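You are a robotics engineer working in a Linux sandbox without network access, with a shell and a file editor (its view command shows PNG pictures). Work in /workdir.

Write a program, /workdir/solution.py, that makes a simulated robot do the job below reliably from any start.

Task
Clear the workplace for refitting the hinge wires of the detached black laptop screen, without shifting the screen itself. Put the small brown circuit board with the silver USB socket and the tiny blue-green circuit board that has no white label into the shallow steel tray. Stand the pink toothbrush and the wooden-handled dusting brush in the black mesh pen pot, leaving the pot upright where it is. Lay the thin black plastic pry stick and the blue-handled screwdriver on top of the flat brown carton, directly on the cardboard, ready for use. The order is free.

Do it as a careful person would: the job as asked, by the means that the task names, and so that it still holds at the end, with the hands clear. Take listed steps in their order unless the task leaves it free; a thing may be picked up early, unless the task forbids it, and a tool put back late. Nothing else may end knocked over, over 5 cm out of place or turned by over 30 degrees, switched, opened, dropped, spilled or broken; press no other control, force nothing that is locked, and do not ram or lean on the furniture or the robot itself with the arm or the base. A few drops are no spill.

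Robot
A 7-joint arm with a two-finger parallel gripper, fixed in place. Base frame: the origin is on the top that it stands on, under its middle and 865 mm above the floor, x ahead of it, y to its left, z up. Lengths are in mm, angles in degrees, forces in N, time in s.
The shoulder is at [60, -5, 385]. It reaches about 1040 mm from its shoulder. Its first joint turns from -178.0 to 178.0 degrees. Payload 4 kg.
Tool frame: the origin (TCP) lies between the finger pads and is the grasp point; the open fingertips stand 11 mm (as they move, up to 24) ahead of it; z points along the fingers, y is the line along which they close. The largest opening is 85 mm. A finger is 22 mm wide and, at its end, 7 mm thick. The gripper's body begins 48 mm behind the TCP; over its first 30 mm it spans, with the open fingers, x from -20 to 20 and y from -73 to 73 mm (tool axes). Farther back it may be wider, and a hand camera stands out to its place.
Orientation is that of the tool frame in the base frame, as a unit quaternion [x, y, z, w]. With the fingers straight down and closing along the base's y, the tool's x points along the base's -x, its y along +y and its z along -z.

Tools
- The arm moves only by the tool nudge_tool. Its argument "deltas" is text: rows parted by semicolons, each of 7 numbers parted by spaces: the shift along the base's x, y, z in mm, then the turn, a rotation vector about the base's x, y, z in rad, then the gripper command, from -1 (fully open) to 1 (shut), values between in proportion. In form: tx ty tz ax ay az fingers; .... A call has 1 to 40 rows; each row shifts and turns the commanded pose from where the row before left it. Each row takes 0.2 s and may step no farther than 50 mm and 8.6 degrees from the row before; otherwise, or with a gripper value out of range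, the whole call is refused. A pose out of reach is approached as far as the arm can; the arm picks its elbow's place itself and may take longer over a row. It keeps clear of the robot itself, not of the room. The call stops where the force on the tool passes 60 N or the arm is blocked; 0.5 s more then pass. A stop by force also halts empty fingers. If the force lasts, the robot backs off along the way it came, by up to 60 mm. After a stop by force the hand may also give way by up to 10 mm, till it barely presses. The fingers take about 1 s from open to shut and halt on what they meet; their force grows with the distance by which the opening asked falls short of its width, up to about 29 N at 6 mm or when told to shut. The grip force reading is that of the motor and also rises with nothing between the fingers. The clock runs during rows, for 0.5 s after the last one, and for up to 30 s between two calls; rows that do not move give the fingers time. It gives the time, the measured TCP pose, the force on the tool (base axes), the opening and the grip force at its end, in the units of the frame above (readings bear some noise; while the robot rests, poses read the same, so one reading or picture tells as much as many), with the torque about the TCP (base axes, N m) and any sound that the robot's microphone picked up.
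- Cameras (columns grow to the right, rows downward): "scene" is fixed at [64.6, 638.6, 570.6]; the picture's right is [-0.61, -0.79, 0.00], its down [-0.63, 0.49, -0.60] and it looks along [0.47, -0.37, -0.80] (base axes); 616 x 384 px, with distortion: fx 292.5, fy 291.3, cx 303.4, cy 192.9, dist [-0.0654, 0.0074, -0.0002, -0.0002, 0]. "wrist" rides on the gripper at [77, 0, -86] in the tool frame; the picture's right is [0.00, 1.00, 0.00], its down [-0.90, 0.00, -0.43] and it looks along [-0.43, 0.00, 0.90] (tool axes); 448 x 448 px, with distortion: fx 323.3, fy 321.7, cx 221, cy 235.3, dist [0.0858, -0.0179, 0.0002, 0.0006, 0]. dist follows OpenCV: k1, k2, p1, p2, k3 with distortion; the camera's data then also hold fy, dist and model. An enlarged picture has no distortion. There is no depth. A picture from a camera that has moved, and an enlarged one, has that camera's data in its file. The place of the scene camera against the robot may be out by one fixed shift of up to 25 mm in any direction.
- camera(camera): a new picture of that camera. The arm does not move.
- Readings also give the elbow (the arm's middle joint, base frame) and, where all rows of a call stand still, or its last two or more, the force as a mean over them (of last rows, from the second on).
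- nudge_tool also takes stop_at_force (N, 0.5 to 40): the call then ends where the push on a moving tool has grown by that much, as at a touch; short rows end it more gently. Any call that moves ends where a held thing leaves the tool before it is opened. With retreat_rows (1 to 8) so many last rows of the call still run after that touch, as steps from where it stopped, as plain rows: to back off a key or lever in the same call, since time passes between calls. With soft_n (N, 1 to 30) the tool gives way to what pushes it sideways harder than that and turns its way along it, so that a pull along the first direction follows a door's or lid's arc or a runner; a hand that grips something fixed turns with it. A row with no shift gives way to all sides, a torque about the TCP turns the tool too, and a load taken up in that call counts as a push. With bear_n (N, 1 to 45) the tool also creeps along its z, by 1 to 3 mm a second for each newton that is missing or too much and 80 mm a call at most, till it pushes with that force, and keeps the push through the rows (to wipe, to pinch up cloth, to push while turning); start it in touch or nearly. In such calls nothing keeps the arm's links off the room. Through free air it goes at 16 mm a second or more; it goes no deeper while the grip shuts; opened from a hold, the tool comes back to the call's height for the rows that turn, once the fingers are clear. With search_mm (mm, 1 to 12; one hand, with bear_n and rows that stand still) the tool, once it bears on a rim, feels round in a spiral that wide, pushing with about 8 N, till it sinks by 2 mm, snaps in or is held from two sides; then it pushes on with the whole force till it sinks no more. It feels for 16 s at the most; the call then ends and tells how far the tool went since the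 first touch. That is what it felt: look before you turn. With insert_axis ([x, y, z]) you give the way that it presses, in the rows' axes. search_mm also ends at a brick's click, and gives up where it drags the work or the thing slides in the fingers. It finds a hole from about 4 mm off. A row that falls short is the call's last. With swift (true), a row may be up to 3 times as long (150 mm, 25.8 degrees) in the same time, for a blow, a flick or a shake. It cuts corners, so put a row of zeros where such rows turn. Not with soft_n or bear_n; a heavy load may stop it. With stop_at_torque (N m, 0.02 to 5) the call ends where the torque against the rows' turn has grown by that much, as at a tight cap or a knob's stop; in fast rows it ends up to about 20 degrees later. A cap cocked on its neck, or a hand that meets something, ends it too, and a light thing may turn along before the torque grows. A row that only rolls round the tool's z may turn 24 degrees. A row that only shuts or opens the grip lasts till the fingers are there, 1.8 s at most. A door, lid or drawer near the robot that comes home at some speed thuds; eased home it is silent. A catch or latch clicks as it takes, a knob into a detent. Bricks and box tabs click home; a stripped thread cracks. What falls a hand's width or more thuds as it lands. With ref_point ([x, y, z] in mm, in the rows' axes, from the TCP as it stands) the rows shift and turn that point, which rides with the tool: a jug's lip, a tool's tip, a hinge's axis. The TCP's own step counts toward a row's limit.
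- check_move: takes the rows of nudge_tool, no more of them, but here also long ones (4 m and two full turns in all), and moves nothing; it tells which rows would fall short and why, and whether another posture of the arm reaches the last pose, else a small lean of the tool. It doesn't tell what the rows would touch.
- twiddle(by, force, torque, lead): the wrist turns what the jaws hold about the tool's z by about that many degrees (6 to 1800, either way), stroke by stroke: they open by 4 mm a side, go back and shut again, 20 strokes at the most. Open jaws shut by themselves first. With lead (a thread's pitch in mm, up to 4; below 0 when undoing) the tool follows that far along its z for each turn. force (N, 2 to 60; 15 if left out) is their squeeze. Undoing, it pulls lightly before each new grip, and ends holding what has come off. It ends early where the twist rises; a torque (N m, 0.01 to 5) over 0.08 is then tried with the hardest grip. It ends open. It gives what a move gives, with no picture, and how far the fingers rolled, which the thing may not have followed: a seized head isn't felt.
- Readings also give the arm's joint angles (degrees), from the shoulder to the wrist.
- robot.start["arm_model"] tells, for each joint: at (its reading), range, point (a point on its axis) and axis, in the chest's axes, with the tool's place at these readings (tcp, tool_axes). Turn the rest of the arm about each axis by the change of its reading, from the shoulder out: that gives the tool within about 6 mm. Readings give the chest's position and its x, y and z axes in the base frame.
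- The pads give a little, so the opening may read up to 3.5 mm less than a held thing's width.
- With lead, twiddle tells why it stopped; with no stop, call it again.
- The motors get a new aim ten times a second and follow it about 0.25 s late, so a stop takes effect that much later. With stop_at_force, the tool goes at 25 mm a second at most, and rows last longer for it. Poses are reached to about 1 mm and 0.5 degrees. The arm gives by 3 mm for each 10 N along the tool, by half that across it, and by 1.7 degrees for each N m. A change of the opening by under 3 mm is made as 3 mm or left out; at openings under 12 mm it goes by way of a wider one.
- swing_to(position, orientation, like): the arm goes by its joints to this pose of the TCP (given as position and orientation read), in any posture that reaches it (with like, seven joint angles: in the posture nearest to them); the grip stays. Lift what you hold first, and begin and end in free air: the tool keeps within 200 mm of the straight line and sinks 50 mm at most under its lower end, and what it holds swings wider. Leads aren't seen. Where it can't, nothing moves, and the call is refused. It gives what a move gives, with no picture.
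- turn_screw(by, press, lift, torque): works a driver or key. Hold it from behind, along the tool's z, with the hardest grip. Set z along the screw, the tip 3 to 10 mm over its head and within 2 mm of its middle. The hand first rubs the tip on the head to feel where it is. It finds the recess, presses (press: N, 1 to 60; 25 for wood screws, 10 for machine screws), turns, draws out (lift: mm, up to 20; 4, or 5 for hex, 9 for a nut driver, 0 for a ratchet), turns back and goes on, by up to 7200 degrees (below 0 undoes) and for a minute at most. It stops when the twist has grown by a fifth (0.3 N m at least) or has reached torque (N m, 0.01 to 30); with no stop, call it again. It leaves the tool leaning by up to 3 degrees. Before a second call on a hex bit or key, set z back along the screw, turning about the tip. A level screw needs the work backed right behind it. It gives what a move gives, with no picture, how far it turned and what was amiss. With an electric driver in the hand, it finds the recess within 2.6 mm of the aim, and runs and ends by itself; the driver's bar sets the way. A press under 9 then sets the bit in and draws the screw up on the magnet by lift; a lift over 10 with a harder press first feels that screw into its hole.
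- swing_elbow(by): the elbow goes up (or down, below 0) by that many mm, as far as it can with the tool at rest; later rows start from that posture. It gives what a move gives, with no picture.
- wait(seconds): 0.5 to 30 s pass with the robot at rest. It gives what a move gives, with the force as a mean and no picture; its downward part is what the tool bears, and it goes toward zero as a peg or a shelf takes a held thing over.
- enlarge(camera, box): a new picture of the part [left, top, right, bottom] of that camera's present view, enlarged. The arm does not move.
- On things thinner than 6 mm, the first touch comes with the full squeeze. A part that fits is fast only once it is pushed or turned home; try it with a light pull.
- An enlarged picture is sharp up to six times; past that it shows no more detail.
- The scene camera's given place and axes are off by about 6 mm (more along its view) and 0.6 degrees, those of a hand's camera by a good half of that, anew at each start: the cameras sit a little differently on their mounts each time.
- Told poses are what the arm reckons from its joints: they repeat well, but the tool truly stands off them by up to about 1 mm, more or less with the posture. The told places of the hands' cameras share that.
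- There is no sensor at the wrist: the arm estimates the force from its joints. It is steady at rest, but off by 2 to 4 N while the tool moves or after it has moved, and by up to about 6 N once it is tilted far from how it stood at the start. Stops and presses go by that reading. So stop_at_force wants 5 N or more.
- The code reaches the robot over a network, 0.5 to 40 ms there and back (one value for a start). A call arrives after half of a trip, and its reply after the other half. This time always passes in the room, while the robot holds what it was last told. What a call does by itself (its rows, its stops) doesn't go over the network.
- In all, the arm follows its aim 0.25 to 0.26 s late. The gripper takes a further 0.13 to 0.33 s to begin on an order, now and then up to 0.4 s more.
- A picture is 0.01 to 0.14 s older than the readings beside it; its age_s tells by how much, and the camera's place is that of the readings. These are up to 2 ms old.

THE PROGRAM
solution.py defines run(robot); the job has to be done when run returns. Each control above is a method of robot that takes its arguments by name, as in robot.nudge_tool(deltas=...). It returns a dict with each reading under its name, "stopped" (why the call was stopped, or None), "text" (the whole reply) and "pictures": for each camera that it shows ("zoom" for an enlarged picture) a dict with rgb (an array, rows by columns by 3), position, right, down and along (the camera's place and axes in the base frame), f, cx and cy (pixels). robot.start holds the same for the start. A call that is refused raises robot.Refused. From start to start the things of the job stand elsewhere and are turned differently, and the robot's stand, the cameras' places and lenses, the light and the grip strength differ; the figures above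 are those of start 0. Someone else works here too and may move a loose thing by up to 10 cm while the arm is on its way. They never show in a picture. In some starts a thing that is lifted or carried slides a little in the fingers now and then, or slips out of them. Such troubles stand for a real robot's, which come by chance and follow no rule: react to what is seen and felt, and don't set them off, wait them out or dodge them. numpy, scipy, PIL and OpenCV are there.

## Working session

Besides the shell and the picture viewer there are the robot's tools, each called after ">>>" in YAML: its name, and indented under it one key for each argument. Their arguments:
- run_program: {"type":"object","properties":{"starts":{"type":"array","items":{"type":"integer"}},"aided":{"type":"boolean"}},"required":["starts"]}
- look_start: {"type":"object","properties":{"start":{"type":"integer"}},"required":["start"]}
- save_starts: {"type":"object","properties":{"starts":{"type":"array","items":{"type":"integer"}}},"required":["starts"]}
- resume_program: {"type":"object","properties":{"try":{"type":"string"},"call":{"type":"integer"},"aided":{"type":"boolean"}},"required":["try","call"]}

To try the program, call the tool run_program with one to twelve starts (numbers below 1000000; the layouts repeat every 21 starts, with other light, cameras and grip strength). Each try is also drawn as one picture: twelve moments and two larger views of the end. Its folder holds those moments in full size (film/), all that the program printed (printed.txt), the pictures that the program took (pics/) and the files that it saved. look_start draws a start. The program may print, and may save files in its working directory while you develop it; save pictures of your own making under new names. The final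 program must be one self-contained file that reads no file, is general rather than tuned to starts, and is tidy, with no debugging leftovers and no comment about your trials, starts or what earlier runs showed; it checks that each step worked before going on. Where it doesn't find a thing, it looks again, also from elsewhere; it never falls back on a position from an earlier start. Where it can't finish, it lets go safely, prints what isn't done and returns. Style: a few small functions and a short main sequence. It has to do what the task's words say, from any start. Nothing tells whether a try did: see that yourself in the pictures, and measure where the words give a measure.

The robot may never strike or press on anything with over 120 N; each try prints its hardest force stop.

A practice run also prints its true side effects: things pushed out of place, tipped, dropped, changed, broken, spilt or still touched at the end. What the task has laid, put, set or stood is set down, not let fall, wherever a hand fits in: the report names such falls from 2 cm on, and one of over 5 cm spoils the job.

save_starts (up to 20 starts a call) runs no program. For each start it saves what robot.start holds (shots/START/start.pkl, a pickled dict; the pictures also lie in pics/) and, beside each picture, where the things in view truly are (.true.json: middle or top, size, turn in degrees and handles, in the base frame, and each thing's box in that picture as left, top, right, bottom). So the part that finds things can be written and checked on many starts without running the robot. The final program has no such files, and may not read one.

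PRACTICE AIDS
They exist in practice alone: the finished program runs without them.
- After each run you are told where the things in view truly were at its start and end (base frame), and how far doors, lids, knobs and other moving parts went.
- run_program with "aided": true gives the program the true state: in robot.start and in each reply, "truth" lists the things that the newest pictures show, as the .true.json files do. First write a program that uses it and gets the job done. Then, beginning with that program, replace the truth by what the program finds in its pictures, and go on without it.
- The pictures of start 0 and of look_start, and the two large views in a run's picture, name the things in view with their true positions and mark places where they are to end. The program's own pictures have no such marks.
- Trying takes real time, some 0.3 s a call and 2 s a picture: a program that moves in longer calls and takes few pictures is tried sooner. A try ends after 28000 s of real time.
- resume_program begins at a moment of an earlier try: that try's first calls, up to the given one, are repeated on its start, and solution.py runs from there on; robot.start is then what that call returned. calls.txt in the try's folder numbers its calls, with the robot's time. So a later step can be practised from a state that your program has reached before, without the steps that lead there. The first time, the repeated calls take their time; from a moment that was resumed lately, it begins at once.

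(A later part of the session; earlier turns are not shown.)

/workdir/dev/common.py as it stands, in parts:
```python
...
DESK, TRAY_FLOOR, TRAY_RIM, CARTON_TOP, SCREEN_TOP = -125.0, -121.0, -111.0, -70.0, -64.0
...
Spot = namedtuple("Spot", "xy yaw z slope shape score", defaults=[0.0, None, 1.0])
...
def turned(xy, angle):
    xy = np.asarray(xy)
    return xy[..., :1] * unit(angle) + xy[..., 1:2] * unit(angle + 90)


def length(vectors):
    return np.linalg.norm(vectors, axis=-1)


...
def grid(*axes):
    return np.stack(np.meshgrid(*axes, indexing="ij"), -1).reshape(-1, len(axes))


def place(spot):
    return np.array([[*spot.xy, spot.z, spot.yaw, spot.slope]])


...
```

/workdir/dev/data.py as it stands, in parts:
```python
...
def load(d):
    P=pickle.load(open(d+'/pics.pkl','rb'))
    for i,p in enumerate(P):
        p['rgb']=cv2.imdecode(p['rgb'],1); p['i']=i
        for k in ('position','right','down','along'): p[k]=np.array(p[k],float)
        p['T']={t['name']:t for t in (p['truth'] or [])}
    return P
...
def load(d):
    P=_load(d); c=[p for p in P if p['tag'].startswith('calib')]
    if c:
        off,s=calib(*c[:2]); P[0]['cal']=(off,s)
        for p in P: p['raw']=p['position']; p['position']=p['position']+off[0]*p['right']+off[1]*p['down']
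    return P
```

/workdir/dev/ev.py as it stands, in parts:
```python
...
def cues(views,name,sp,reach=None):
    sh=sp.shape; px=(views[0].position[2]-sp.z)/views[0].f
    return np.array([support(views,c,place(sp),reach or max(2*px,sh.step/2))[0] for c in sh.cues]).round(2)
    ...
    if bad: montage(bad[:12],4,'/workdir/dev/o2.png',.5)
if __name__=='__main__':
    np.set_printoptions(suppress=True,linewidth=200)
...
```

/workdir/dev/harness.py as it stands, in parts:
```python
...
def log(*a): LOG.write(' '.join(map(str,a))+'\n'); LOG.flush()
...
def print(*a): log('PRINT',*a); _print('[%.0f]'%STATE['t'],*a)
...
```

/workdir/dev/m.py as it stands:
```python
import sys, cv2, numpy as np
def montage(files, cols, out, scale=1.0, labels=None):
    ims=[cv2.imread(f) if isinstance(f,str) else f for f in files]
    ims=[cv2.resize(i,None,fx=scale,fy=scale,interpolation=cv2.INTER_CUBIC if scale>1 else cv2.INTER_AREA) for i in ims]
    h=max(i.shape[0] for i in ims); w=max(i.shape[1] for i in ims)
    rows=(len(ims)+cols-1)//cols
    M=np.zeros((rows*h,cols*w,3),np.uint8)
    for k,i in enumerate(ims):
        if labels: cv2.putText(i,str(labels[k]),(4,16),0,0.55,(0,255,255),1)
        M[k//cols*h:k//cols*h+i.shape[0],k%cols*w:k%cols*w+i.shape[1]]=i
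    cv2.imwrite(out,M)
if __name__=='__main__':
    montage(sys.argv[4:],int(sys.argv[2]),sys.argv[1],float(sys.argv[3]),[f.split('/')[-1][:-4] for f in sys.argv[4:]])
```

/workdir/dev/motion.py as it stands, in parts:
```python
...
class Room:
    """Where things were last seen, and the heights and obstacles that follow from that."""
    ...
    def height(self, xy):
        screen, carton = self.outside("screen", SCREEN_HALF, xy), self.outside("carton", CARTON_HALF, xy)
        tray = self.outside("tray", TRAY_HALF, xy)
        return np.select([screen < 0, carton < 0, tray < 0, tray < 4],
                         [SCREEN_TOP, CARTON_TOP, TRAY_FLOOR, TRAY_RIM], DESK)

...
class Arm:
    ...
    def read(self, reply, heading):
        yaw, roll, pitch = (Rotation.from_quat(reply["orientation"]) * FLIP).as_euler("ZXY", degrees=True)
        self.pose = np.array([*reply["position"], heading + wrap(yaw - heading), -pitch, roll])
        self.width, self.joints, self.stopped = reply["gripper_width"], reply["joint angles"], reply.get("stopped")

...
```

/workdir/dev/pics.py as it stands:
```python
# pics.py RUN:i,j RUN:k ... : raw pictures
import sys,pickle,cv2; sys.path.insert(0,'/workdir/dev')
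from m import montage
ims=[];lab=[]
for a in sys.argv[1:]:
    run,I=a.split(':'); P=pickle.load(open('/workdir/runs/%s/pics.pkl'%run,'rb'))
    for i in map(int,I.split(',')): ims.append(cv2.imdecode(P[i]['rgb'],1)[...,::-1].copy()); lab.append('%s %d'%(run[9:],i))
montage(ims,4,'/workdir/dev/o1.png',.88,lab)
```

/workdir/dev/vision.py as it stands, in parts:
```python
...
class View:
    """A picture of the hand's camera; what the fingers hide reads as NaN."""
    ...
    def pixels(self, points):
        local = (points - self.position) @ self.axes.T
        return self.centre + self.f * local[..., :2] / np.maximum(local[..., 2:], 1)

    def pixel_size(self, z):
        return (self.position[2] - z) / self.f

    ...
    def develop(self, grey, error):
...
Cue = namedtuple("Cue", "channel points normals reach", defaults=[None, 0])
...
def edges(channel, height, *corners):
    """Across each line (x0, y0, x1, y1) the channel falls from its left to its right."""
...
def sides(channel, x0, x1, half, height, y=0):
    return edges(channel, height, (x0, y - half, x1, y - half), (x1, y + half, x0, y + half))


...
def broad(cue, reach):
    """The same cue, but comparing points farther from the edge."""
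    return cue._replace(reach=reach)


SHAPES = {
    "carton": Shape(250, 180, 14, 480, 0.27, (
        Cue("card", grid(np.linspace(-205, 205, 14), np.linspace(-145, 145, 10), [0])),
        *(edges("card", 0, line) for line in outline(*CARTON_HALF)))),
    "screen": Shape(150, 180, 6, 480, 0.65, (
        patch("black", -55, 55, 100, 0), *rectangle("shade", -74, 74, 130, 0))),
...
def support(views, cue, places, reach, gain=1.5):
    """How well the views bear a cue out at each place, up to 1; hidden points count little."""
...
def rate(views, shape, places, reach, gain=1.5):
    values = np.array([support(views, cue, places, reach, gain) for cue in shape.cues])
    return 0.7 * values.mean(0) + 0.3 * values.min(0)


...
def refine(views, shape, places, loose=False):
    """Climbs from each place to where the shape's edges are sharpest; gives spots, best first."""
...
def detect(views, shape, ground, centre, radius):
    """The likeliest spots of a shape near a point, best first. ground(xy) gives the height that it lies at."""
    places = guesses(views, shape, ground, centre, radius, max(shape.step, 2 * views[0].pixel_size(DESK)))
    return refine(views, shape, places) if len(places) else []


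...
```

```bash
cd /workdir; awk '/^DROP/{n++} n==2' runs/044_start3/log.txt | grep -v '^    \|^track\|^search' | cut -c1-150 | head -70; echo; awk '/^DROP/{n++} n==2' runs/044_start17/log.txt | grep -v '^    \|^track\|^search' | cut -c1-150 | head -60
```

```text
DROP pry stick [694, 71, -14, 0, 6, 0]
! lay  Slipped('the pry stick slipped out')
PRINT pry stick: the pry stick slipped out
free_hand  
tri 0.68 vs 0.58 z -126 slope -2 pic56
gauge  pry stick flat 0.61 -> 0.61 z -125 slope 0 err [-3.3  0.8] 178.0 true z -119.0 tilt 100
survey  
tri 0.73 vs 0.58 z -121 slope -2 pic70
gauge  pry stick flat 0.68 -> 0.68 z -125 slope 0 err [-81.3  97.5] 144.6 true z -119.0 tilt 100
tri 0.58 vs 0.60 z -128 slope -2 pic73
gauge  pry stick flat 0.60 -> 0.60 z -125 slope 0 err [-108.3  122.9] -36.3 true z -119.0 tilt 100
tri 0.63 vs 0.66 z -118 slope 7 pic76
gauge  pry stick flat 0.64 -> 0.64 z -125 slope 0 err [-145.8 -105.8] 50.3 true z -119.0 tilt 100
tri 0.65 vs 0.22 z -124 slope -17 pic79
gauge  pry stick flat 0.57 -> 0.57 z -125 slope 0 err [223.6 -21.2] -130.3 true z -119.0 tilt 100
survey  
tri 0.72 vs 0.59 z -120 slope -2 pic93
gauge  pry stick flat 0.66 -> 0.66 z -125 slope 0 err [-80.7  97.5] 144.7 true z -119.0 tilt 100
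tri 0.62 vs 0.61 z -121 slope 4 pic96
gauge  pry stick flat 0.60 -> 0.60 z -125 slope 0 err [-109.9  120.3] -40.4 true z -119.0 tilt 100
tri 0.64 vs 0.62 z -116 slope 10 pic99
gauge  pry stick flat 0.64 -> 0.64 z -125 slope 0 err [-145.3 -105.4] 50.4 true z -119.0 tilt 100
tri 0.72 vs 0.63 z -127 slope -3 pic102
gauge  pry stick flat 0.67 -> 0.67 z -125 slope 0 err [-0.8 -1.3] -178.8 true z -119.0 tilt 100
tri 0.58 vs 0.61 z -128 slope -3 pic105
gauge  pry stick flat 0.59 -> 0.59 z -125 slope 0 err [-108.4  122.9] -36.4 true z -119.0 tilt 100
find pry stick 0.59 err [-108.4  122.9] -36.4
plan_grip pry stick (0.0, 0.0, 180.0, 20.0, 0.0, 6.0, 0.0, 30.0, -12.0)
still_there pry stick False err [-108.4  122.9] -36.4
tri 0.62 vs 0.58 z -119 slope 9 pic109
gauge  pry stick flat 0.61 -> 0.61 z -125 slope 0 err [-110.   120.2] -40.3 true z -119.0 tilt 100
survey  
tri 0.68 vs 0.56 z -128 slope -6 pic123
gauge  pry stick flat 0.67 -> 0.67 z -125 slope 0 err [-3.2  0.2] -1.8 true z -119.0 tilt 100
tri 0.53 vs 0.50 z -125 slope -3 pic126
gauge  pry stick flat 0.64 -> 0.64 z -125 slope 0 err [-193.7   99.9] 53.6 true z -119.0 tilt 100
tri 0.64 vs 0.53 z -115 slope 5 pic129
gauge  pry stick flat 0.65 -> 0.65 z -125 slope 0 err [-145.5 -105.5] 50.3 true z -119.0 tilt 100
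tri 0.52 vs 0.39 z -111 slope 20 pic132
gauge  pry stick flat 0.63 -> 0.63 z -125 slope 0 err [  16.8 -272.1] 42.5 true z -119.0 tilt 100
survey  
tri 0.65 vs 0.55 z -122 slope 4 pic146
gauge  pry stick flat 0.66 -> 0.66 z -125 slope 0 err [-3.3  0.2] -2.0 true z -119.0 tilt 100
tri 0.62 vs 0.33 z -130 slope 2 pic149
gauge  pry stick flat 0.61 -> 0.61 z -125 slope 0 err [-194.1   99.5] 53.6 true z -119.0 tilt 100
tri 0.58 vs 0.56 z -118 slope 3 pic152
gauge  pry stick flat 0.60 -> 0.60 z -125 slope 0 err [-150.7 -101.3] 57.2 true z -119.0 tilt 100
tri 0.63 vs 0.60 z -130 slope -3 pic155
gauge  pry stick flat 0.63 -> 0.63 z -125 slope 0 err [-110.4  119.4] -40.4 true z -119.0 tilt 100
tri 0.61 vs 0.59 z -132 slope -1 pic158
gauge  pry stick flat 0.62 -> 0.62 z -125 slope 0 err [-109.9  119.6] -40.4 true z -119.0 tilt 100
find pry stick 0.62 err [-109.9  119.6] -40.4
plan_grip pry stick (18.0, 0.0, 180.0, 20.0, 0.0, 6.0, 4.5, 30.0, -12.0)
still_there pry stick False err [-109.9  119.6] -40.4
tri 0.61 vs 0.59 z -128 slope 9 pic162
gauge  pry stick flat 0.62 -> 0.62 z -125 slope 0 err [-109.9  120.3] -40.4 true z -119.0 tilt 100
survey  
tri 0.74 vs 0.57 z -121 slope -3 pic176
gauge  pry stick flat 0.67 -> 0.67 z -125 slope 0 err [-81.5  97.7] 144.5 true z -119.0 tilt 100
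tri 0.63 vs 0.45 z -132 slope -2 pic179
gauge  pry stick flat 0.65 -> 0.65 z -125 slope 0 err [-196.1   98.7] -126.4 true z -119.0 tilt 100
tri 0.67 vs 0.67 z -119 slope 4 pic182
gauge  pry stick flat 0.64 -> 0.64 z -125 slope 0 err [-145.3 -105.9] 50.4 true z -119.0 tilt 100
tri 0.62 vs 0.61 z -134 slope -0 pic185
gauge  pry stick flat 0.63 -> 0.63 z -125 slope 0 err [-110.2  119.7] -40.4 true z -119.0 tilt 100
survey  
tri 0.65 vs 0.62 z -127 slope -2 pic199
gauge  pry stick flat 0.64 -> 0.64 z -125 slope 0 err [ 1.7 -1. ] -178.7 true z -119.0 tilt 100
tri 0.60 vs 0.40 z -128 slope -14 pic202
gauge  pry stick flat 0.60 -> 0.60 z -125 slope 0 err [-195.5   98.7] -126.6 true z -119.0 tilt 100

DROP pry stick [666, 108, -15, -7, 12, 0]
! lay  Slipped('the pry stick slipped out')
PRINT pry stick: the pry stick slipped out
free_hand  
tri 0.60 vs 0.32 z -135 slope -11 pic116
gauge  pry stick flat 0.59 -> 0.59 z -125 slope 0 err [-106.5   97.9] -135.4 true z -121.0 tilt 177
survey  
tri 0.65 vs 0.65 z -129 slope -2 pic130
gauge  pry stick flat 0.62 -> 0.62 z -125 slope 0 err [-100.7  206.5] 131.0 true z -121.0 tilt 177
tri 0.60 vs 0.49 z -78 slope 35 pic133
gauge  pry stick flat 0.62 -> 0.62 z -125 slope 0 err [158.3 -92.1] -24.5 true z -121.0 tilt 177
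tri 0.69 vs 0.57 z -46 slope 42 pic136
gauge  pry stick flat 0.67 -> 0.67 z -125 slope 0 err [119.8 -71.5] -25.9 true z -121.0 tilt 177
tri 0.59 vs 0.56 z -98 slope 11 pic139
gauge  pry stick flat 0.58 -> 0.58 z -125 slope 0 err [138.3 121.3] -109.4 true z -121.0 tilt 177
survey  
tri 0.71 vs 0.56 z -129 slope -7 pic153
gauge  pry stick flat 0.64 -> 0.64 z -125 slope 0 err [121.4 -70.6] -23.1 true z -121.0 tilt 177
tri 0.62 vs 0.47 z -141 slope -17 pic156
gauge  pry stick flat 0.64 -> 0.64 z -125 slope 0 err [234.3 -46.3] -114.9 true z -121.0 tilt 177
tri 0.69 vs 0.62 z -128 slope 1 pic159
gauge  pry stick flat 0.61 -> 0.61 z -125 slope 0 err [-101.2  206.1] 131.0 true z -121.0 tilt 177
tri 0.68 vs 0.56 z -128 slope 3 pic162
gauge  pry stick flat 0.63 -> 0.63 z -125 slope 0 err [-15.3   1.3] 0.8 true z -121.0 tilt 177
tri 0.65 vs 0.38 z -136 slope -12 pic165
gauge  pry stick flat 0.67 -> 0.67 z -125 slope 0 err [237.5 -40. ] 65.2 true z -121.0 tilt 177
find pry stick 0.67 err [237.5 -40. ] 65.2
plan_grip pry stick (-36.0, 0.0, 0.0, 20.0, 0.0, 6.0, 9.0, 24.0, -8.0)
still_there pry stick False err [237.5 -40. ] 65.2
tri 0.61 vs 0.58 z -131 slope -6 pic169
gauge  pry stick flat 0.63 -> 0.63 z -125 slope 0 err [155.  -86.5] 151.8 true z -121.0 tilt 177
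survey  
tri 0.68 vs 0.62 z -130 slope -0 pic183
gauge  pry stick flat 0.63 -> 0.63 z -125 slope 0 err [-101.6  206.3] 131.3 true z -121.0 tilt 177
tri 0.67 vs 0.59 z -33 slope -38 pic186
gauge  pry stick flat 0.65 -> 0.65 z -125 slope 0 err [120.9 -70.1] -23.1 true z -121.0 tilt 177
tri 0.62 vs 0.40 z -131 slope -19 pic189
gauge  pry stick flat 0.62 -> 0.62 z -125 slope 0 err [233.3 -48.3] -114.4 true z -121.0 tilt 177
tri 0.61 vs 0.58 z -129 slope -18 pic192
gauge  pry stick flat 0.62 -> 0.62 z -125 slope 0 err [155.6 -86. ] 151.6 true z -121.0 tilt 177
survey  
tri 0.60 vs 0.51 z -128 slope -5 pic206
gauge  pry stick flat 0.64 -> 0.64 z -125 slope 0 err [-116.5  115.4] 132.4 true z -121.0 tilt 177
tri 0.65 vs 0.53 z -136 slope -12 pic209
gauge  pry stick flat 0.62 -> 0.62 z -125 slope 0 err [236.9 -39.8] -115.1 true z -121.0 tilt 177
tri 0.71 vs 0.60 z -130 slope -7 pic212
gauge  pry stick flat 0.64 -> 0.64 z -125 slope 0 err [120.5 -69.8] -23.3 true z -121.0 tilt 177
tri 0.72 vs 0.67 z -95 slope 27 pic215
gauge  pry stick flat 0.67 -> 0.67 z -125 slope 0 err [142.4 143.8] -117.6 true z -121.0 tilt 177
tri 0.62 vs 0.39 z -136 slope -5 pic218
gauge  pry stick flat 0.62 -> 0.62 z -125 slope 0 err [235. -45.] -115.0 true z -121.0 tilt 177
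find pry stick 0.62 err [235. -45.] -115.0
plan_grip pry stick (36.0, 0.0, 180.0, 20.0, 0.0, 6.0, 9.0, 24.0, -8.0)
still_there pry stick False err [235. -45.] -115.0
tri 0.61 vs 0.55 z -120 slope -6 pic222
gauge  pry stick flat 0.62 -> 0.62 z -125 slope 0 err [154.8 -86.2] 151.6 true z -121.0 tilt 177
survey  
tri 0.59 vs 0.42 z -128 slope -4 pic236
gauge  pry stick flat 0.64 -> 0.64 z -125 slope 0 err [234.6 -44.4] -114.9 true z -121.0 tilt 177
tri 0.69 vs 0.57 z -131 slope -7 pic239
```

```bash
cd /workdir; python3 dev/pics.py 044_start3:54,55,68,71 044_start17:114,115,160,134
```

```text
(no output)
```

View /workdir/dev/o1.png

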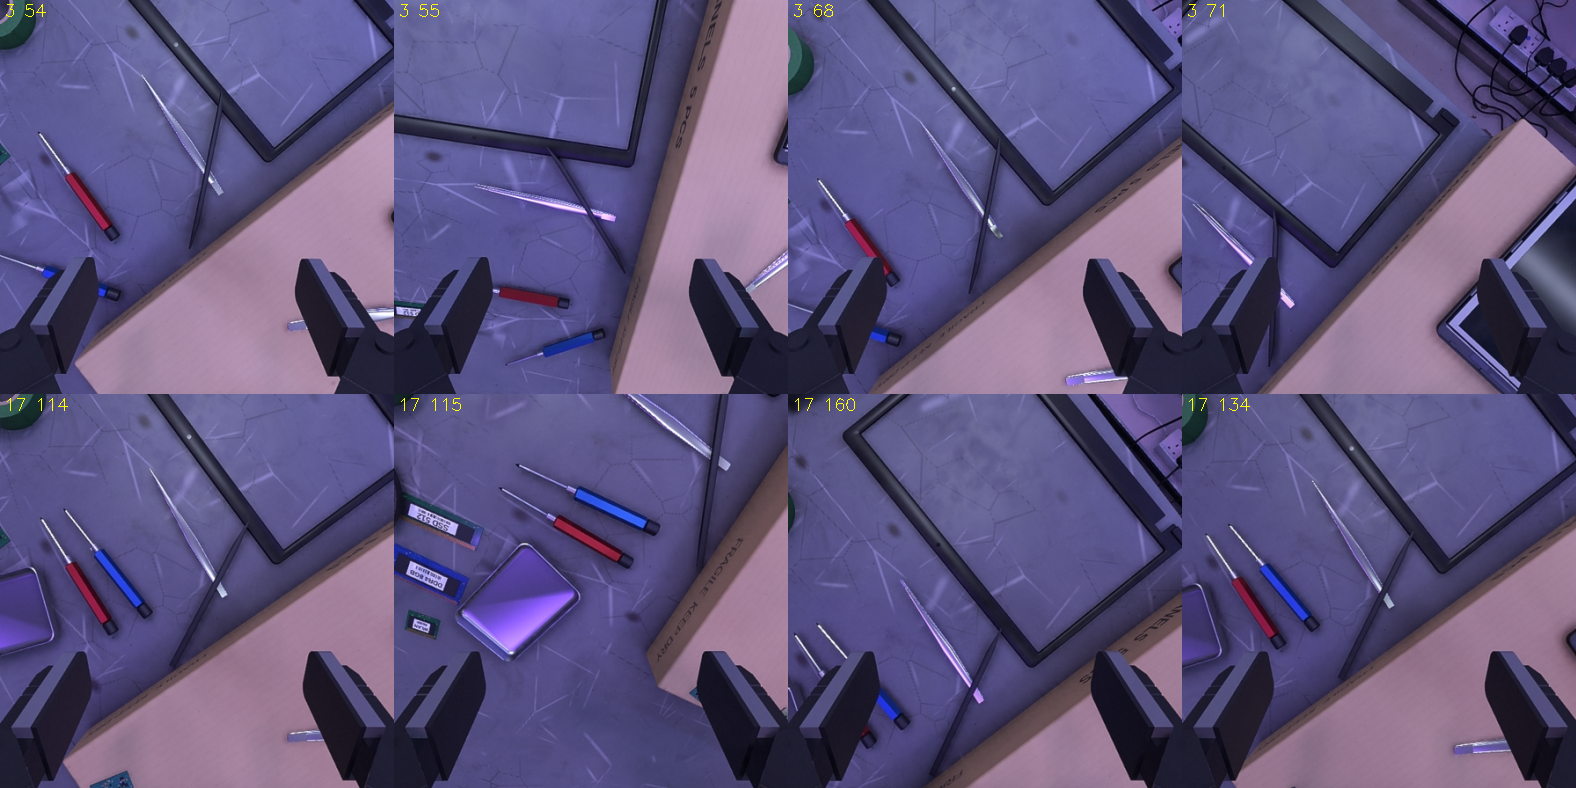

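```bash
cd /workdir; ls dev; cat dev/qs.py | head -40; cat dev/ds.py | head -30; nproc; free -g | head -2; du -sh runs
```

```text
a.py
after.py
aided_main.py
avg.py
bak024
bak030
bak043
base.py
build.sh
cal.py
can.py
cfg.py
cl.py
cols.py
common.py
crops.py
data.py
drops.py
drops2.py
drops3.py
ds.py
ev.py
exp.py
exp_roll.py
feels.py
feels2.py
flip.py
fp.py
gridlook.py
harness.py
head.py
jit.py
m.py
motion.py
o1.png
o2.png
only.py
pics.py
pp.py
prof.py
qs.py
route.py
scores.py
selfcal.py
show.py
slides.py
sum.py
sv.py
task.py
up.py
vision.py
import glob,re,sys,numpy as np
for f in sorted(sum((glob.glob('/workdir/runs/%s*/log.txt'%g) for g in sys.argv[1:]),[])):
    L=open(f).read().splitlines(); Q=[(i,[int(x) for x in m.group(1).split(',')]) for i,l in enumerate(L) for m in [re.search(r' q \[(.*?)\]',l)] if m]
    q=np.array([x for _,x in Q]); a=abs(q).max(0)
    if a[4]>65 or a[6]>150 or a[2]>50: print(f.split('/')[-2],a[[2,4,6]],'n',(abs(q[:,4])>65).sum(),'first',[i for i,x in Q if abs(x[4])>65][:1])
# ds.py GLOB : per dropped thing, what followed
import sys,glob,re
for d in sorted(glob.glob('/workdir/runs/'+sys.argv[1])):
    L=open(d+'/log.txt').read().splitlines(); print('==',d.split('/')[-1]); line=''
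    for i,l in enumerate(L):
        l=l.replace('blue-green board','teal')
        if l.startswith('DROP'): print('  ',line); line='%d %s:'%(i,l[5:l.index('[')])
        elif l.startswith('gauge'): line+=' G['+re.sub(r'gauge .* flat |err |true |\.0\b','',l)+']'
        elif l.startswith('drag '): line+=' DRAG '+l[l.index('gap'):]
        elif l.startswith('survey') and i>30: line+=' S'
        elif l.startswith('PRINT') and 'slipped' not in l: line+=' !'+l.split(': ')[-1][:32]
        elif l.startswith('is_done'): line+=' =%s'%l.split()[-1][0]
        elif 'force on the tool pass' in l: line+=' FORCE'
    print('  ',line)
2
               total        used        free      shared  buff/cache   available
Mem:               3           0           2           0           1           3
11G	runs
```

```bash
cd /workdir; cat > dev/pry_data.py <<'E'
# collects true and false pry stick matches with the supports of a library of cues
import sys,glob,pickle,os
exec(open('/workdir/dev/common.py').read()+open('/workdir/dev/vision.py').read()+open('/workdir/dev/motion.py').read())
SH=SHAPES['pry stick']; out=[]; rng=np.random.default_rng(0)
part=int(sys.argv[1])
for n,d in enumerate(sorted(glob.glob('/workdir/runs/0[234]*'))):
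    if n%2!=part or not os.path.exists(d+'/pics.pkl'): continue
    try: P=pickle.load(open(d+'/pics.pkl','rb'))
    except Exception: continue
    seen=[]
    for i,p in enumerate(P):
        if not p.get('truth') or p.get('grey') is None or p['width']<80 or 'spots' not in p or p['pose'][2]>200 or 'carton' not in p['spots']: continue
        if not ('pry' in p['tag'] or p['tag']=='gauge'): continue
        t=next((t for t in p['truth'] if t['name']=='plastic pry stick'),None)
        if not t: continue
        c=np.array(t['centre']); key=np.r_[c[:2],p['pose'][:2]/4,p['pose'][3]/2]
        if any(length(key-k)<12 for k in seen) or len(seen)>25: continue
        q=dict(p); q['rgb']=cv2.imdecode(p['rgb'],1); v=View(q,p['pose'],p['width'])
        px=v.pixels(c[None])[0]
        if not (100<px[0]<350 and 90<px[1]<330): continue
        seen.append(key); v.develop(p['grey'],p['error'])
        room=Room(); room.spots={k:Spot(np.array(s[0]),*s[1:4]) for k,s in p['spots'].items()}
        g=float(room.height(c[:2]))
        if c[2]-g>10 or c[2]<g: continue
        pl=np.array([[c[0]+dx,c[1]+dy,g,t['yaw']+f,0] for f in (0,180) for dx in (-3,0,3) for dy in (-3,0,3)])
        tr=refine([v],SH,pl)[0]
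        spots=detect([v],SH,partial(room.seat,'pry stick'),c[:2],190)
        def istrue(s): e=turned(s.xy-c[:2],-t['yaw']); return abs(e[1])<8 and abs((s.yaw-t['yaw']+90)%180-90)<8 and abs(e[0])<120
        fl=[s for s in spots if not istrue(s)][:5]; found=[s for s in spots if istrue(s)]
        out.append(dict(run=d.split('/')[-1],i=i,true=tuple(tr[:4]),ts=tr.score,false=[(tuple(s[:4]),s.score) for s in fl],found=found[0].score if found else 0,c=c,yaw=t['yaw'],pic={k:p[k] for k in ('rgb','pose','width','grey','error','position','right','down','along','f','cx','cy','spots')}))
pickle.dump(out,open('/workdir/dev/pry%d.pkl'%part,'wb')); print(len(out))
E
(OMP_NUM_THREADS=1 timeout 560 python3 dev/pry_data.py 0 & OMP_NUM_THREADS=1 timeout 560 python3 dev/pry_data.py 1; wait) 2>&1 | tail
```

```text
197
236
```

```bash
cd /workdir; cat > dev/pry_ev.py <<'E'
import sys,pickle
exec(open('/workdir/dev/common.py').read()+open('/workdir/dev/vision.py').read()+open('/workdir/dev/motion.py').read())
D=sum((pickle.load(open('/workdir/dev/pry%d.pkl'%k,'rb')) for k in (0,1)),[])
SH=SHAPES['pry stick']
def view(d):
    p=dict(d['pic']); p['rgb']=cv2.imdecode(p['rgb'],1); return View(p,p['pose'],p['width']).develop(p['grey'],p['error'])
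if __name__=='__main__':
    ts=np.array([d['ts'] for d in D]); fs=np.array([max([s for _,s in d['false']] or [0]) for d in D])
    print('true',np.percentile(ts,[0,2,5,10,25,50]).round(2),'false',np.percentile(fs,[50,75,90,98,100]).round(2),'lost',(ts<fs+.02).sum(),len(D))
    EX=[broad(edges('dark',3,(-60,-4.5,45,-4.5)),4.5),broad(edges('dark',3,(45,4.5,-60,4.5)),4.5),broad(sides('streak',-60,50,4.5,3),4.5),broad(sides('streak',-60,50,7,3),7),broad(sides('dark',-60,50,7,3),7),
        sides('dark',82,110,3,3),sides('dark',-110,-82,3,3)]
    T=[];F=[]
    for d in D:
        v=view(d); r=max(2*v.pixel_size(DESK),1.25); pl=np.array([place(Spot(*s))[0] for s in [d['true']]+[s for s,_ in d['false']]])
        V=np.array([support([v],c,pl,r) for c in (*SH.cues,*EX)]).T; T.append(V[0]); F+= [np.r_[x,s] for x,(_,s) in zip(V[1:],d['false'])]
    T=np.array(T);F=np.array(F); np.set_printoptions(linewidth=200,precision=2,suppress=True)
    print('all true p5 ',np.percentile(T,5,0)); print('all true p50',np.percentile(T,50,0)); low=ts<.72
    print('low true p10',np.percentile(T[low],10,0),low.sum()); print('low true p50',np.percentile(T[low],50,0))
    H=F[F[:,-1]>.58]; print('hi false p50',np.percentile(H,50,0),len(H)); print('hi false p90',np.percentile(H,90,0)); print('hi false p10',np.percentile(H,10,0))
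    pickle.dump((T,F),open('/workdir/dev/pryTF.pkl','wb'))
E
python3 dev/pry_ev.py
```

```text
true [0.41 0.55 0.64 0.73 0.86 0.91] false [0.61 0.64 0.68 0.72 0.74] lost 25 433
all true p5  [ 0.98  0.9   0.7   0.79  0.7   0.61  0.55  0.61  0.4   0.87  0.89  0.77  0.79  0.87 -0.16 -0.13]
all true p50 [ 1.    1.    0.93  0.96  0.97  0.94  0.99  0.91  0.91  0.98  0.98  0.9   0.9   0.98 -0.   -0.  ]
low true p10 [ 0.91  0.82  0.43  0.64  0.4   0.4   0.4   0.4   0.    0.72  0.89  0.65  0.74  0.79 -0.07 -0.1 ] 41
low true p50 [1.   0.99 0.79 0.89 0.78 0.65 0.55 0.68 0.48 0.95 0.97 0.84 0.85 0.96 0.03 0.01]
hi false p50 [0.97 0.96 0.79 0.78 0.62 0.6  0.45 0.66 0.5  0.9  0.9  0.65 0.79 0.93 0.39 0.21 0.61] 873
hi false p90 [1.   1.   0.97 0.98 0.89 0.95 0.99 0.91 0.91 1.   1.   0.89 0.9  1.   0.54 0.4  0.66]
hi false p10 [ 0.86  0.63  0.45  0.48  0.4   0.4   0.4   0.4   0.4   0.53  0.52  0.45  0.55  0.71 -0.04 -0.08  0.58]
```

```bash
cd /workdir; cat > dev/pry_var.py <<'E'
import sys; sys.path.insert(0,'/workdir/dev')
from pry_ev import *
C=SH.cues
def line(ch,a,b,n=10): return Cue(ch,grid(np.linspace(a,b,n),[0],[2]))
both=Cue('bare',np.r_[line('bare',80,130).points,line('bare',-130,-80).points])
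endsj=Cue('streak',np.r_[C[7].points,C[8].points],np.r_[C[7].normals,C[8].normals],12)
flank=broad(sides('streak',-60,50,4.5,3),4.5)
V={'old':C,
 'A':(*C[:7],line('bare',80,130),line('bare',-130,-80)),
 'B':(*C[:7],endsj,line('bare',80,130),line('bare',-130,-80)),
 'C':(*C[:7],endsj,flank,line('bare',80,130),line('bare',-130,-80)),
 'D':(*C[:7],endsj,flank,line('bare',82,160),line('bare',-160,-82)),
 'E':(*C[:6],endsj,flank,line('bare',82,160),line('bare',-160,-82)),
 'F':(*C[:7],endsj,flank),
}
R={k:[] for k in V}
for d in D[int(sys.argv[1])::2]:
    v=view(d); v.maps['bare']=1-v.maps['streak']
    pl=np.array([place(Spot(*s))[0] for s in [d['true']]+[s for s,_ in d['false']]])
    for k,c in V.items():
        sh=SH._replace(cues=c); t=refine([v],sh,pl[:1])[0]; f=refine([v],sh,pl[1:])[0].score if len(pl)>1 else 0
        R[k].append((t.score,f,*turned(t.xy-d['c'][:2],-d['yaw'])))
pickle.dump(R,open('/workdir/dev/pryR%s.pkl'%sys.argv[1],'wb'))
E
cat > dev/pry_rep.py <<'E'
import pickle,numpy as np
A,B=(pickle.load(open('/workdir/dev/pryR%d.pkl'%k,'rb')) for k in (0,1))
for k in A:
    r=np.array(A[k]+B[k]); print(k,'true',np.percentile(r[:,0],[0,2,5,10,25,50]).round(2),'false',np.percentile(r[:,1],[50,75,90,98,100]).round(2),'lost',(r[:,0]<r[:,1]+.02).sum(),'below p98',(r[:,0]<np.percentile(r[:,1],98)+.03).sum(),'err',np.percentile(abs(r[:,2:]),[90,99],0).round(1).ravel())
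E
(OMP_NUM_THREADS=1 python3 dev/pry_var.py 0 & OMP_NUM_THREADS=1 python3 dev/pry_var.py 1; wait); python3 dev/pry_rep.py
```

```text
old true [0.39 0.55 0.63 0.72 0.85 0.91] false [0.61 0.64 0.68 0.73 0.74] lost 24 below p98 59 err [2.3 1.3 8.3 2.9]
A true [0.45 0.59 0.65 0.72 0.84 0.91] false [0.62 0.66 0.69 0.73 0.79] lost 23 below p98 60 err [2.2 1.3 8.  3.2]
B true [0.44 0.58 0.64 0.7  0.83 0.91] false [0.62 0.65 0.68 0.72 0.78] lost 25 below p98 66 err [2.2 1.4 7.9 3. ]
C true [0.43 0.59 0.65 0.7  0.83 0.9 ] false [0.62 0.65 0.67 0.7  0.77] lost 21 below p98 55 err [2.2 1.4 7.9 2.4]
D true [0.44 0.61 0.65 0.7  0.83 0.9 ] false [0.62 0.65 0.67 0.7  0.77] lost 21 below p98 55 err [2.1 1.3 7.4 3. ]
E true [0.45 0.61 0.67 0.72 0.84 0.91] false [0.62 0.66 0.69 0.71 0.76] lost 17 below p98 53 err [4.7 1.3 8.5 2.7]
F true [0.41 0.63 0.67 0.73 0.86 0.92] false [0.63 0.69 0.73 0.8  0.84] lost 24 below p98 85 err [2.2 1.3 8.  2.9]
```

```bash
cd /workdir; cat > dev/pry_new.py <<'E'
import sys; sys.path.insert(0,'/workdir/dev')
from pry_ev import *
from itertools import groupby
rows=[]
for run,g in groupby(D,key=lambda d:d['run']):
    g=list(g)
    L=open('/workdir/runs/%s/log.txt'%run).readline().split()
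    if float(L[0])>20: continue
    P=pickle.load(open('/workdir/runs/%s/pics.pkl'%run,'rb'))[:11]; vs=[]
    home=next(t['centre'] for p in P for t in p['truth'] if t['name']=='plastic pry stick')
    for p in P:
        q=dict(p); q['rgb']=cv2.imdecode(p['rgb'],1); vs.append(View(q,p['pose'],p['width']).develop(g[0]['pic']['grey'],g[0]['pic']['error']))
    for d in g:
        if length(d['c'][:2]-home[:2])<15: continue
        pl=np.array([place(Spot(*s))[0] for s in [d['true']]+[s for s,_ in d['false']]])
        r=rate(vs,SH,pl,3); c=support(vs,SH.cues[0],pl,0)
        rows.append((d['ts'],r[0],c[0],np.array([s for _,s in d['false']]),r[1:],c[1:],run,d['i']))
pickle.dump(rows,open('/workdir/dev/prynew.pkl','wb'))
E
python3 dev/pry_new.py; python3 - <<'E'
import pickle,numpy as np
R=pickle.load(open('/workdir/dev/prynew.pkl','rb')); np.set_printoptions(precision=2,suppress=True)
print(len(R),'true rate0',np.percentile([r[1] for r in R],[10,50,75,90,98]),'cue0',np.percentile([r[2] for r in R],[10,50,75,90,98]))
F=np.array([(s,a,b) for r in R for s,a,b in zip(*r[3:6]) if s>.58]); print('false rate0',np.percentile(F[:,1],[2,10,25,50,90]),'cue0',np.percentile(F[:,2],[2,10,25,50,90]))
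for k,w in((1,0),(1,.2),(1,.3),(1,.5),(2,.1),(2,.2),(2,.3)):
    t=np.array([r[0]-w*r[k] for r in R]); f=np.array([max(list(r[3]-w*r[3+k]) or [0]) for r in R])
    print(k,w,'true',np.percentile(t,[2,5,10,25]),'false',np.percentile(f,[50,90,98,100]),'lost',(t<f+.02).sum(),'below',(t<np.percentile(f,98)+.03).sum())
E
```

```text
298 true rate0 [-0.15  0.01  0.05  0.13  0.2 ] cue0 [0.01 0.07 0.3  0.49 0.62]
false rate0 [-0.2   0.01  0.14  0.3   0.46] cue0 [0.2  0.41 0.69 0.96 0.99]
1 0 true [0.55 0.6  0.66 0.82] false [0.6  0.69 0.72 0.74] lost 25 below 52
1 0.2 true [0.53 0.6  0.66 0.81] false [0.57 0.64 0.67 0.76] lost 17 below 36
1 0.3 true [0.52 0.61 0.67 0.81] false [0.56 0.64 0.69 0.79] lost 17 below 42
1 0.5 true [0.51 0.59 0.67 0.82] false [0.55 0.66 0.74 0.85] lost 16 below 56
2 0.1 true [0.5  0.57 0.64 0.81] false [0.54 0.6  0.63 0.67] lost 17 below 35
2 0.2 true [0.45 0.54 0.61 0.78] false [0.48 0.54 0.6  0.65] lost 16 below 33
2 0.3 true [0.4  0.5  0.57 0.74] false [0.42 0.52 0.58 0.63] lost 14 below 37
```

```bash
cd /workdir; python3 - <<'E'
import glob,re
for f in sorted(glob.glob('runs/0[34]*/log.txt')):
    last=''
    for l in open(f):
        if l.startswith('find '): last=l.strip()
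        if l.startswith('drag ') and 'err' in last: print(f[5:-8],last[5:].replace('blue-green board','teal'),'|',l[l.index('gap'):].strip())
E
python3 dev/ds.py '044_start1' | cut -c1-900; python3 dev/ds.py '044_start20' | cut -c1-700
```

```text
030_start85 teal 0.91 err [ 0.8 -0.4] 0.0 | gap 178 shift [43, -12] moved [43, -8]
031_start85 teal 0.94 err [-0.3  0. ] -0.1 | gap 22 shift [-39, 22] moved [-26, 13]
036_start10 pry stick 0.88 err [-1.4 -0.3] -0.3 | gap 25 shift [39, 22] moved [15, 0]
036_start10 pry stick 0.69 err [-2.8 -1.5] 2.1 | gap 18 shift [32, 32] moved [6, 0]
036_start17 pry stick 0.78 err [-0.9  1.4] 1.0 | gap 21 shift [12, 43] moved [-3, 1]
036_start17 pry stick 0.64 err [ 83.5 100.2] 102.2 | gap 101 shift [-12, 43] moved [-130, 11]
036_start2 teal 0.94 err [-0.2 -0.9] 0.2 | gap 30 shift [39, 22] moved [34, 19]
036_start7 screwdriver 0.94 err [-1.   0.2] 0.4 | gap 26 shift [-12, 43] moved [-10, 39]
037_start17 pry stick 0.85 err [1.1 0.3] 0.2 | gap 19 shift [-12, 43] moved [-12, 3]
037_start17 pry stick 0.83 err [0.6 0.6] -0.3 | gap 13 shift [23, 39] moved [-1, 1]
038_start10 pry stick 0.82 err [-0.8 -0.7] -0.4 | gap 25 shift [39, 22] moved [18, 0]
041_start17 pry stick 0.79 err [-0.3  0.4] -0.3 | gap 14 shift [23, 39] moved [4, 8]
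041_start17 pry stick 0.92 err [ 0.5 -0.2] 0.2 | gap 22 shift [0, 45] moved [2, 44]
042_start10 pry stick 0.80 err [-1.8 -0.5] -0.1 | gap 28 shift [-22, 39] moved [1, 2]
042_start10 pry stick 0.78 err [-1.8 -0.6] -179.9 | gap 29 shift [39, 22] moved [31, 18]
044_start17 pry stick 0.62 err [154.3 -86.3] 151.6 | gap 33 shift [23, 39] moved [-122, 128]
044_start3 pry stick 0.63 err [-107.6  122.6] -36.6 | gap 31 shift [39, 22] moved [-97, 131]
044_start3 pry stick 0.61 err [-108.2  123.1] -36.6 | gap 31 shift [43, 12] moved [-97, 132]
044_start3 pry stick 0.61 err [-108.7  123. ] -36.4 | gap 31 shift [43, 12] moved [-98, 132]
044_start3 pry stick 0.63 err [-106.4  116. ] -40.4 | gap 35 shift [-12, 43] moved [-96, 125]
044_start3 pry stick 0.59 err [-108.4  123.1] -36.3 | gap 31 shift [43, 12] moved [-97, 132]
044_start3 pry stick 0.62 err [-102.7  119.5] 143.2 | gap 30 shift [43, 12] moved [-92, 128]
044_start9 screwdriver 0.94 err [-0.8  0.4] -0.4 | gap 27 shift [32, 32] moved [34, 30]
== 044_start1
    =F G[0.95 -> 0.95 z -70 slope 0 [-0.4  0.8] -0.8 z -64 tilt 1] =T =T
   181 pry stick : G[0.80 -> 0.85 z -92 slope -22 [1.1 0.1] -0.2 z -95 tilt 22] !the fingers missed the pry stick G[0.88 -> 0.87 z -92 slope -22 [ 1.1 -0.1] -0.2 z -95 tilt 22] !the fingers missed the pry stick G[0.85 -> 0.87 z -97 slope -22 [0.2 0.6] -0.3 z -95 tilt 22] =F G[0.85 -> 0.87 z -92 slope -22 [0.8 0.3] -0.3 z -95 tilt 22] !the fingers missed the pry stick G[0.86 -> 0.88 z -92 slope -22 [1.1 0.3] -0.3 z -95 tilt 22] =F !PRINT ROUND pry stick False [425 G[0.85 -> 0.87 z -92 slope -22 [0.8 0.2] -0.2 z -95 tilt 22] G[0.95 -> 0.95 z -70 slope 0 [1.4 0.3] 0.4 z -68 tilt 0] =T !PRINT AGAIN True G[0.95 -> 0.95 z -70 slope 0 [1.2 0.3] 0.4 z -68 tilt 0] G[0.89 -> 0.89 z -125 slope 0 [ 1.8 -0.3] 0.2 z -123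 tilt 0]
   418 pry stick : G[0.84 -> 0.84 z -125 slope 0 [-0.2 -0. ] 0.3 z -122 tilt 176] G[0.95 -> 0.95 z -70 slope 0 [0.1 0.3] 0.4 z -68 tilt 176] =T !PRINT ROUND pry stick True [409. G[0.95 -> 0.95 z -70 slope 0 [0.4 0.4] 0.4 z -68 tilt 176] G[0.90 -> 0.90 z -125 slope 0 [-0.  -0.1] 0.2 z -122 tilt 176]
   531 pry stick : G[0.76 -> 0.76 z -125 slope 0 [ 0.7 -0.3] -0.1 z -122 tilt 176] S G[0.79 -> 0.79 z -125 slope 0 [ 0.5 -0.2] -0.2 z -122 tilt 176] G[0.95 -> 0.95 z -70 slope 0 [-0.3  0.9] 0.1 z -68 tilt 176] =T !PRINT ROUND pry stick True [386.
   634 screwdriver : G[0.93 -> 0.93 z -125 slope 0 [-1.1 -0.1] -0.3 z -120 tilt 90] G[0.91 -> 0.91 z -70 slope 0 [-1.5  0.2] 0.6 z -65 tilt 90] =T !PRINT ROUND screwdriver True [45
== 044_start20
    S =T =T
   165 pry stick : G[0.75 -> 0.76 z -122 slope 1 [-0.1  0. ] -0.4 z -121 tilt 178] S G[0.86 -> 0.88 z -122 slope 1 [-0.3  0.9] -0.7 z -121 tilt 178] G[0.95 -> 0.95 z -70 slope 0 [-1.3 -0. ] 0 z -68 tilt 176] =T !PRINT ROUND pry stick True [575. G[0.95 -> 0.95 z -70 slope 0 [-1.6 -0.3] 0 z -68 tilt 176] G[0.92 -> 0.92 z -125 slope 0 [-0.   1.6] -0.2 z -122 tilt 176]
   303 pry stick : G[0.92 -> 0.92 z -125 slope 0 [-1.3  0.3] -0.6 z -122 tilt 176] G[0.95 -> 0.95 z -70 slope 0 [-1.7 -0.5] 0 z -68 tilt 176] =T !PRINT ROUND pry stick True [578. G[0.95 -> 0.95 z -70 slope 0 [-1.4 -0.3] 0 z -68 tilt 176] G[0.90 -> 0.90 z -125 slope 0 [0.3 1.2] 0 z -122 tilt 176]
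   415 pry stick : G[0.61 -> 0.61 z -125 slope 0 [93.4 68.2] 71.6 z -121 tilt 176] S G[0.60 -> 0.60 z -125 slope 0 [244.1  -7.9] -105.7 z -121 tilt 176] G[0.57 -> 0.57 z -125 slope 0 [-60.4   1.3] 175 z -121 tilt 176] G[0.64 -> 0.64 z -125 slope 0 [172.7 -58.5] 160.6 z -121 tilt 176] G[0.67 -> 0.67 z -125 slope 0 [124.8 165.2] -108.6 z -121 tilt 176] S G[0.64 -> 0.64 z -125 slope 0 [245.5  -7.5] 74.9 z -121 tilt 176] G[0.56 -> 0.82 z -119 slope 2 [-0.7  0.3] -0.1 z -121 tilt 176] G[0.95 -> 0.95 z -70 slope 0 [-1.6  0.2] -0.2 z -68 tilt 176] =T !PRINT ROUND pry stick True [575.
   575 screwdriver : G[0.94 -> 0.94 z -125 slope 0 [-1.   1.4] -0.3 z -119 tilt 180] G[0.89 -> 0.89 z -70 slope 0 [-1.5 -0.2] -0.3 z -65 tilt 180] =T !PRINT ROUND screwdriver True [49
```

```bash
cd /workdir; sed -n '181,330p' runs/044_start1/log.txt | awk '/^plan_grip/{f=1} /^free_hand/{f=0} f' | grep -v '^track' | cut -c1-260
```

```text
plan_grip pry stick (-36.0, 0.0, 0.0, 20.0, 0.0, 6.0, 9.0, 12.0, 0.0)
    234.1 [420, 593, 44, 98, 6, 0] w 20.0 0.0 q [53, 73, -12, 48, 9, 55, 36]  
    235.7 [423, 544, -18, 90, -10, 0] w 20.4 0.0 q [57, 85, -5, 31, 11, 73, 28]  
still_there pry stick True err [6.6 0.3] -0.5
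    236.7 [424, 550, -37, 89, -10, 0] w 20.0 0.1 q [58, 88, -5, 26, 10, 75, 28]  
still_there pry stick True err [6.6 0.3] -0.5
    237.6 [424, 550, -39, 89, -10, 0] w 20.0 0.0 q [58, 88, -5, 28, 10, 73, 27]  
    239.8 [423, 550, -63, 89, -10, 0] w 20.0 0.0 q [58, 91, -5, 25, 10, 73, 27]  
feel False -1.4 above end
    240.7 [424, 550, -55, 89, -10, 0] w 20.0 0.0 q [58, 90, -5, 26, 11, 73, 27]  
    241.4 [424, 550, -55, 89, -10, 0] w 20.0 0.1 q [58, 90, -5, 26, 11, 73, 27]  
    242.7 [424, 550, -54, 89, -10, 0] w 0.0 16.7 q [58, 90, -5, 26, 11, 73, 27]  
    244.1 [424, 550, -54, 89, -10, 0] w 20.0 0.2 q [58, 90, -5, 26, 11, 73, 27]  
    245.6 [422, 561, 29, 89, -10, 0] w 20.0 0.1 q [58, 83, -5, 27, 10, 79, 27]  
! pick pry stick Trouble('the fingers missed the pry stick')
PRINT pry stick: the fingers missed the pry stick
    246.8 [423, 562, 30, 89, -10, 0] w 32.0 0.1 q [58, 83, -5, 27, 10, 79, 27]  
    248.3 [422, 573, 113, 89, -10, 0] w 32.0 0.1 q [59, 79, -5, 20, 10, 90, 28]  
plan_grip pry stick (36.0, 0.0, 0.0, 14.0, 0.0, 6.0, 9.0, 24.0, 0.0)
    266.8 [420, 602, 83, 98, 6, 0] w 14.0 0.0 q [55, 70, -7, 46, 3, 60, 39]  
    268.4 [424, 612, -43, 90, 2, 0] w 14.4 0.1 q [58, 87, -3, 29, 3, 62, 31]  
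still_there pry stick True err [1.8 0.4] -0.2
    269.4 [424, 611, -60, 90, 2, 0] w 14.4 0.1 q [58, 89, -3, 28, 3, 61, 30]  
still_there pry stick True err [4.2 0.1] -0.2
    270.3 [424, 615, -67, 90, 2, 0] w 14.4 0.1 q [58, 91, -3, 25, 2, 62, 30]  
    272.4 [423, 614, -89, 90, 2, 0] w 14.4 0.0 q [58, 94, -4, 21, 2, 63, 31]  
feel False -0.3 above end
    273.2 [425, 615, -82, 90, 2, 0] w 14.4 0.1 q [58, 94, -3, 22, 2, 63, 30]  
    273.9 [425, 615, -81, 90, 2, 0] w 14.4 0.0 q [58, 93, -3, 22, 2, 63, 30]  
    275.1 [425, 615, -81, 90, 2, 0] w 0.0 12.8 q [58, 93, -3, 22, 2, 63, 30]  
    276.2 [425, 615, -81, 90, 2, 0] w 14.0 0.0 q [58, 93, -3, 22, 2, 63, 30]  
    277.9 [424, 612, 4, 90, 2, 0] w 14.0 0.1 q [58, 82, -4, 32, 3, 64, 30]  
! pick pry stick Trouble('the fingers missed the pry stick')
PRINT pry stick: the fingers missed the pry stick
    279.1 [425, 612, 3, 90, 2, 0] w 26.0 0.1 q [58, 82, -4, 32, 3, 64, 30]  
    280.6 [424, 609, 88, 90, 2, 0] w 26.0 0.2 q [58, 74, -2, 36, 1, 68, 31]  
plan_grip pry stick (18.0, 0.0, 0.0, 14.0, 0.0, 6.0, 4.5, 24.0, 0.0)
    311.6 [422, 588, 44, 97, 5, 0] w 14.0 0.1 q [53, 72, -10, 49, 7, 55, 38]  
    313.1 [424, 595, -38, 90, 2, 0] w 14.0 0.1 q [56, 84, -6, 37, 6, 58, 30]  
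still_there pry stick True err [0.4 0.5] -0.3
    314.1 [425, 593, -52, 90, 2, 0] w 14.0 0.1 q [56, 85, -6, 37, 6, 56, 30]  
still_there pry stick True err [3.6 0.7] -0.6
    315.0 [425, 598, -55, 90, 2, 0] w 14.0 0.0 q [56, 86, -6, 35, 6, 57, 30]  
    317.1 [425, 597, -76, 90, 2, 0] w 14.0 0.0 q [56, 89, -6, 32, 6, 57, 30]  
feel False 0.6 above end
    317.9 [425, 597, -71, 90, 2, 0] w 14.0 0.1 q [56, 88, -6, 33, 6, 57, 30]  
    318.6 [425, 597, -69, 90, 2, 0] w 14.0 0.1 q [56, 88, -6, 33, 6, 57, 30]  
    319.8 [425, 597, -70, 90, 2, 0] w 0.0 18.6 q [56, 88, -6, 33, 6, 57, 30]  
    320.9 [425, 597, -70, 90, 2, 0] w 14.0 0.0 q [56, 88, -6, 33, 6, 57, 30]  
    322.4 [424, 594, 15, 90, 2, 0] w 14.0 0.1 q [56, 78, -6, 41, 6, 60, 29]  
! pick pry stick Trouble('the fingers missed the pry stick')
PRINT pry stick: the fingers missed the pry stick
    323.6 [424, 595, 15, 90, 2, 0] w 26.0 0.0 q [56, 78, -6, 41, 6, 60, 29]  
    325.1 [424, 592, 100, 90, 2, 0] w 26.0 0.0 q [56, 70, -7, 43, 6, 66, 29]  
plan_grip pry stick (-18.0, 0.0, 0.0, 20.0, 0.0, 6.0, 4.5, 18.0, 0.0)
    354.4 [422, 588, 44, 97, 5, 0] w 19.6 0.1 q [56, 72, -1, 49, -3, 55, 42]  
    356.0 [424, 562, -25, 90, -3, 0] w 20.0 0.0 q [59, 82, 4, 40, -2, 62, 33]  
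still_there pry stick True err [6.2 0.5] -0.6
    357.0 [424, 568, -44, 89, -4, 0] w 20.0 0.1 q [59, 84, 4, 36, -2, 62, 32]  
```

```bash
cd /workdir; python3 - <<'E'
import pickle,numpy as np
R=pickle.load(open('/workdir/dev/prynew.pkl','rb')); np.set_printoptions(precision=2,suppress=True)
ramp=lambda v,a,b:np.clip((v-a)/(b-a),0,1)
for w,a,b in((0,1,0),(.1,.6,.2),(.12,.6,.2),(.12,.7,.1),(.15,.7,.1),(.15,.8,0),(.15,1,0),(.2,1,0)):
    t=np.array([r[0]+w*ramp(r[2],a,b) for r in R]); f=np.array([max(list(r[3]+w*ramp(r[5],a,b)) or [0]) for r in R])
    print(w,a,b,'true certain',(t>.78).sum(),'fair',(t>.63).sum(),'of',len(t),'false certain',(f>.78).sum(),'max %.2f'%f.max(),'lost',(t<f).sum())
print([(r[6][1:],r[7],round(r[0],2),round(r[2],2)) for r in R if r[0]+.12*ramp(r[2],.7,.1)<.72])
E
```

```text
0 1 0 true certain 238 fair 278 of 298 false certain 0 max 0.74 lost 22
0.1 0.6 0.2 true certain 261 fair 287 of 298 false certain 0 max 0.78 lost 16
0.12 0.6 0.2 true certain 261 fair 290 of 298 false certain 3 max 0.80 lost 16
0.12 0.7 0.1 true certain 261 fair 289 of 298 false certain 1 max 0.79 lost 16
0.15 0.7 0.1 true certain 263 fair 290 of 298 false certain 4 max 0.82 lost 16
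0.15 0.8 0 true certain 265 fair 290 of 298 false certain 2 max 0.80 lost 15
0.15 1 0 true certain 266 fair 291 of 298 false certain 3 max 0.81 lost 14
0.2 1 0 true certain 275 fair 294 of 298 false certain 11 max 0.85 lost 11
[('25_start79', 358, np.float64(0.65), np.float64(0.46)), ('25_start79', 359, np.float64(0.62), np.float64(0.42)), ('26_start82', 129, np.float64(0.63), np.float64(0.55)), ('26_start82', 130, np.float64(0.54), np.float64(0.45)), ('26_start82', 176, np.float64(0.56), np.float64(0.49)), ('26_start82', 205, np.float64(0.55), np.float64(0.73)), ('26_start82', 325, np.float64(0.51), np.float64(0.55)), ('26_start82', 326, np.float64(0.52), np.float64(0.72)), ('26_start82', 336, np.float64(0.41), np.float64(0.65)), ('26_start82', 337, np.float64(0.55), np.float64(0.51)), ('44_start17', 69, np.float64(0.6), np.float64(0.28)), ('44_start17', 134, np.float64(0.55), np.float64(0.27)), ('44_start17', 245, np.float64(0.61), np.float64(0.3)), ('44_start17', 450, np.float64(0.59), np.float64(0.25)), ('44_start17', 451, np.float64(0.56), np.float64(0.24)), ('44_start17', 494, np.float64(0.61), np.float64(0.24)), ('36_start17', 113, np.float64(0.65), np.float64(0.49)), ('36_start17', 263, np.float64(0.61), np.float64(0.49)), ('36_start17', 302, np.float64(0.55), np.float64(0.56)), ('44_start20', 102, np.float64(0.54), np.float64(0.26)), ('44_start20', 103, np.float64(0.58), np.float64(0.26)), ('44_start20', 121, np.float64(0.58), np.float64(0.21)), ('44_start20', 142, np.float64(0.54), np.float64(0.25))]
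```

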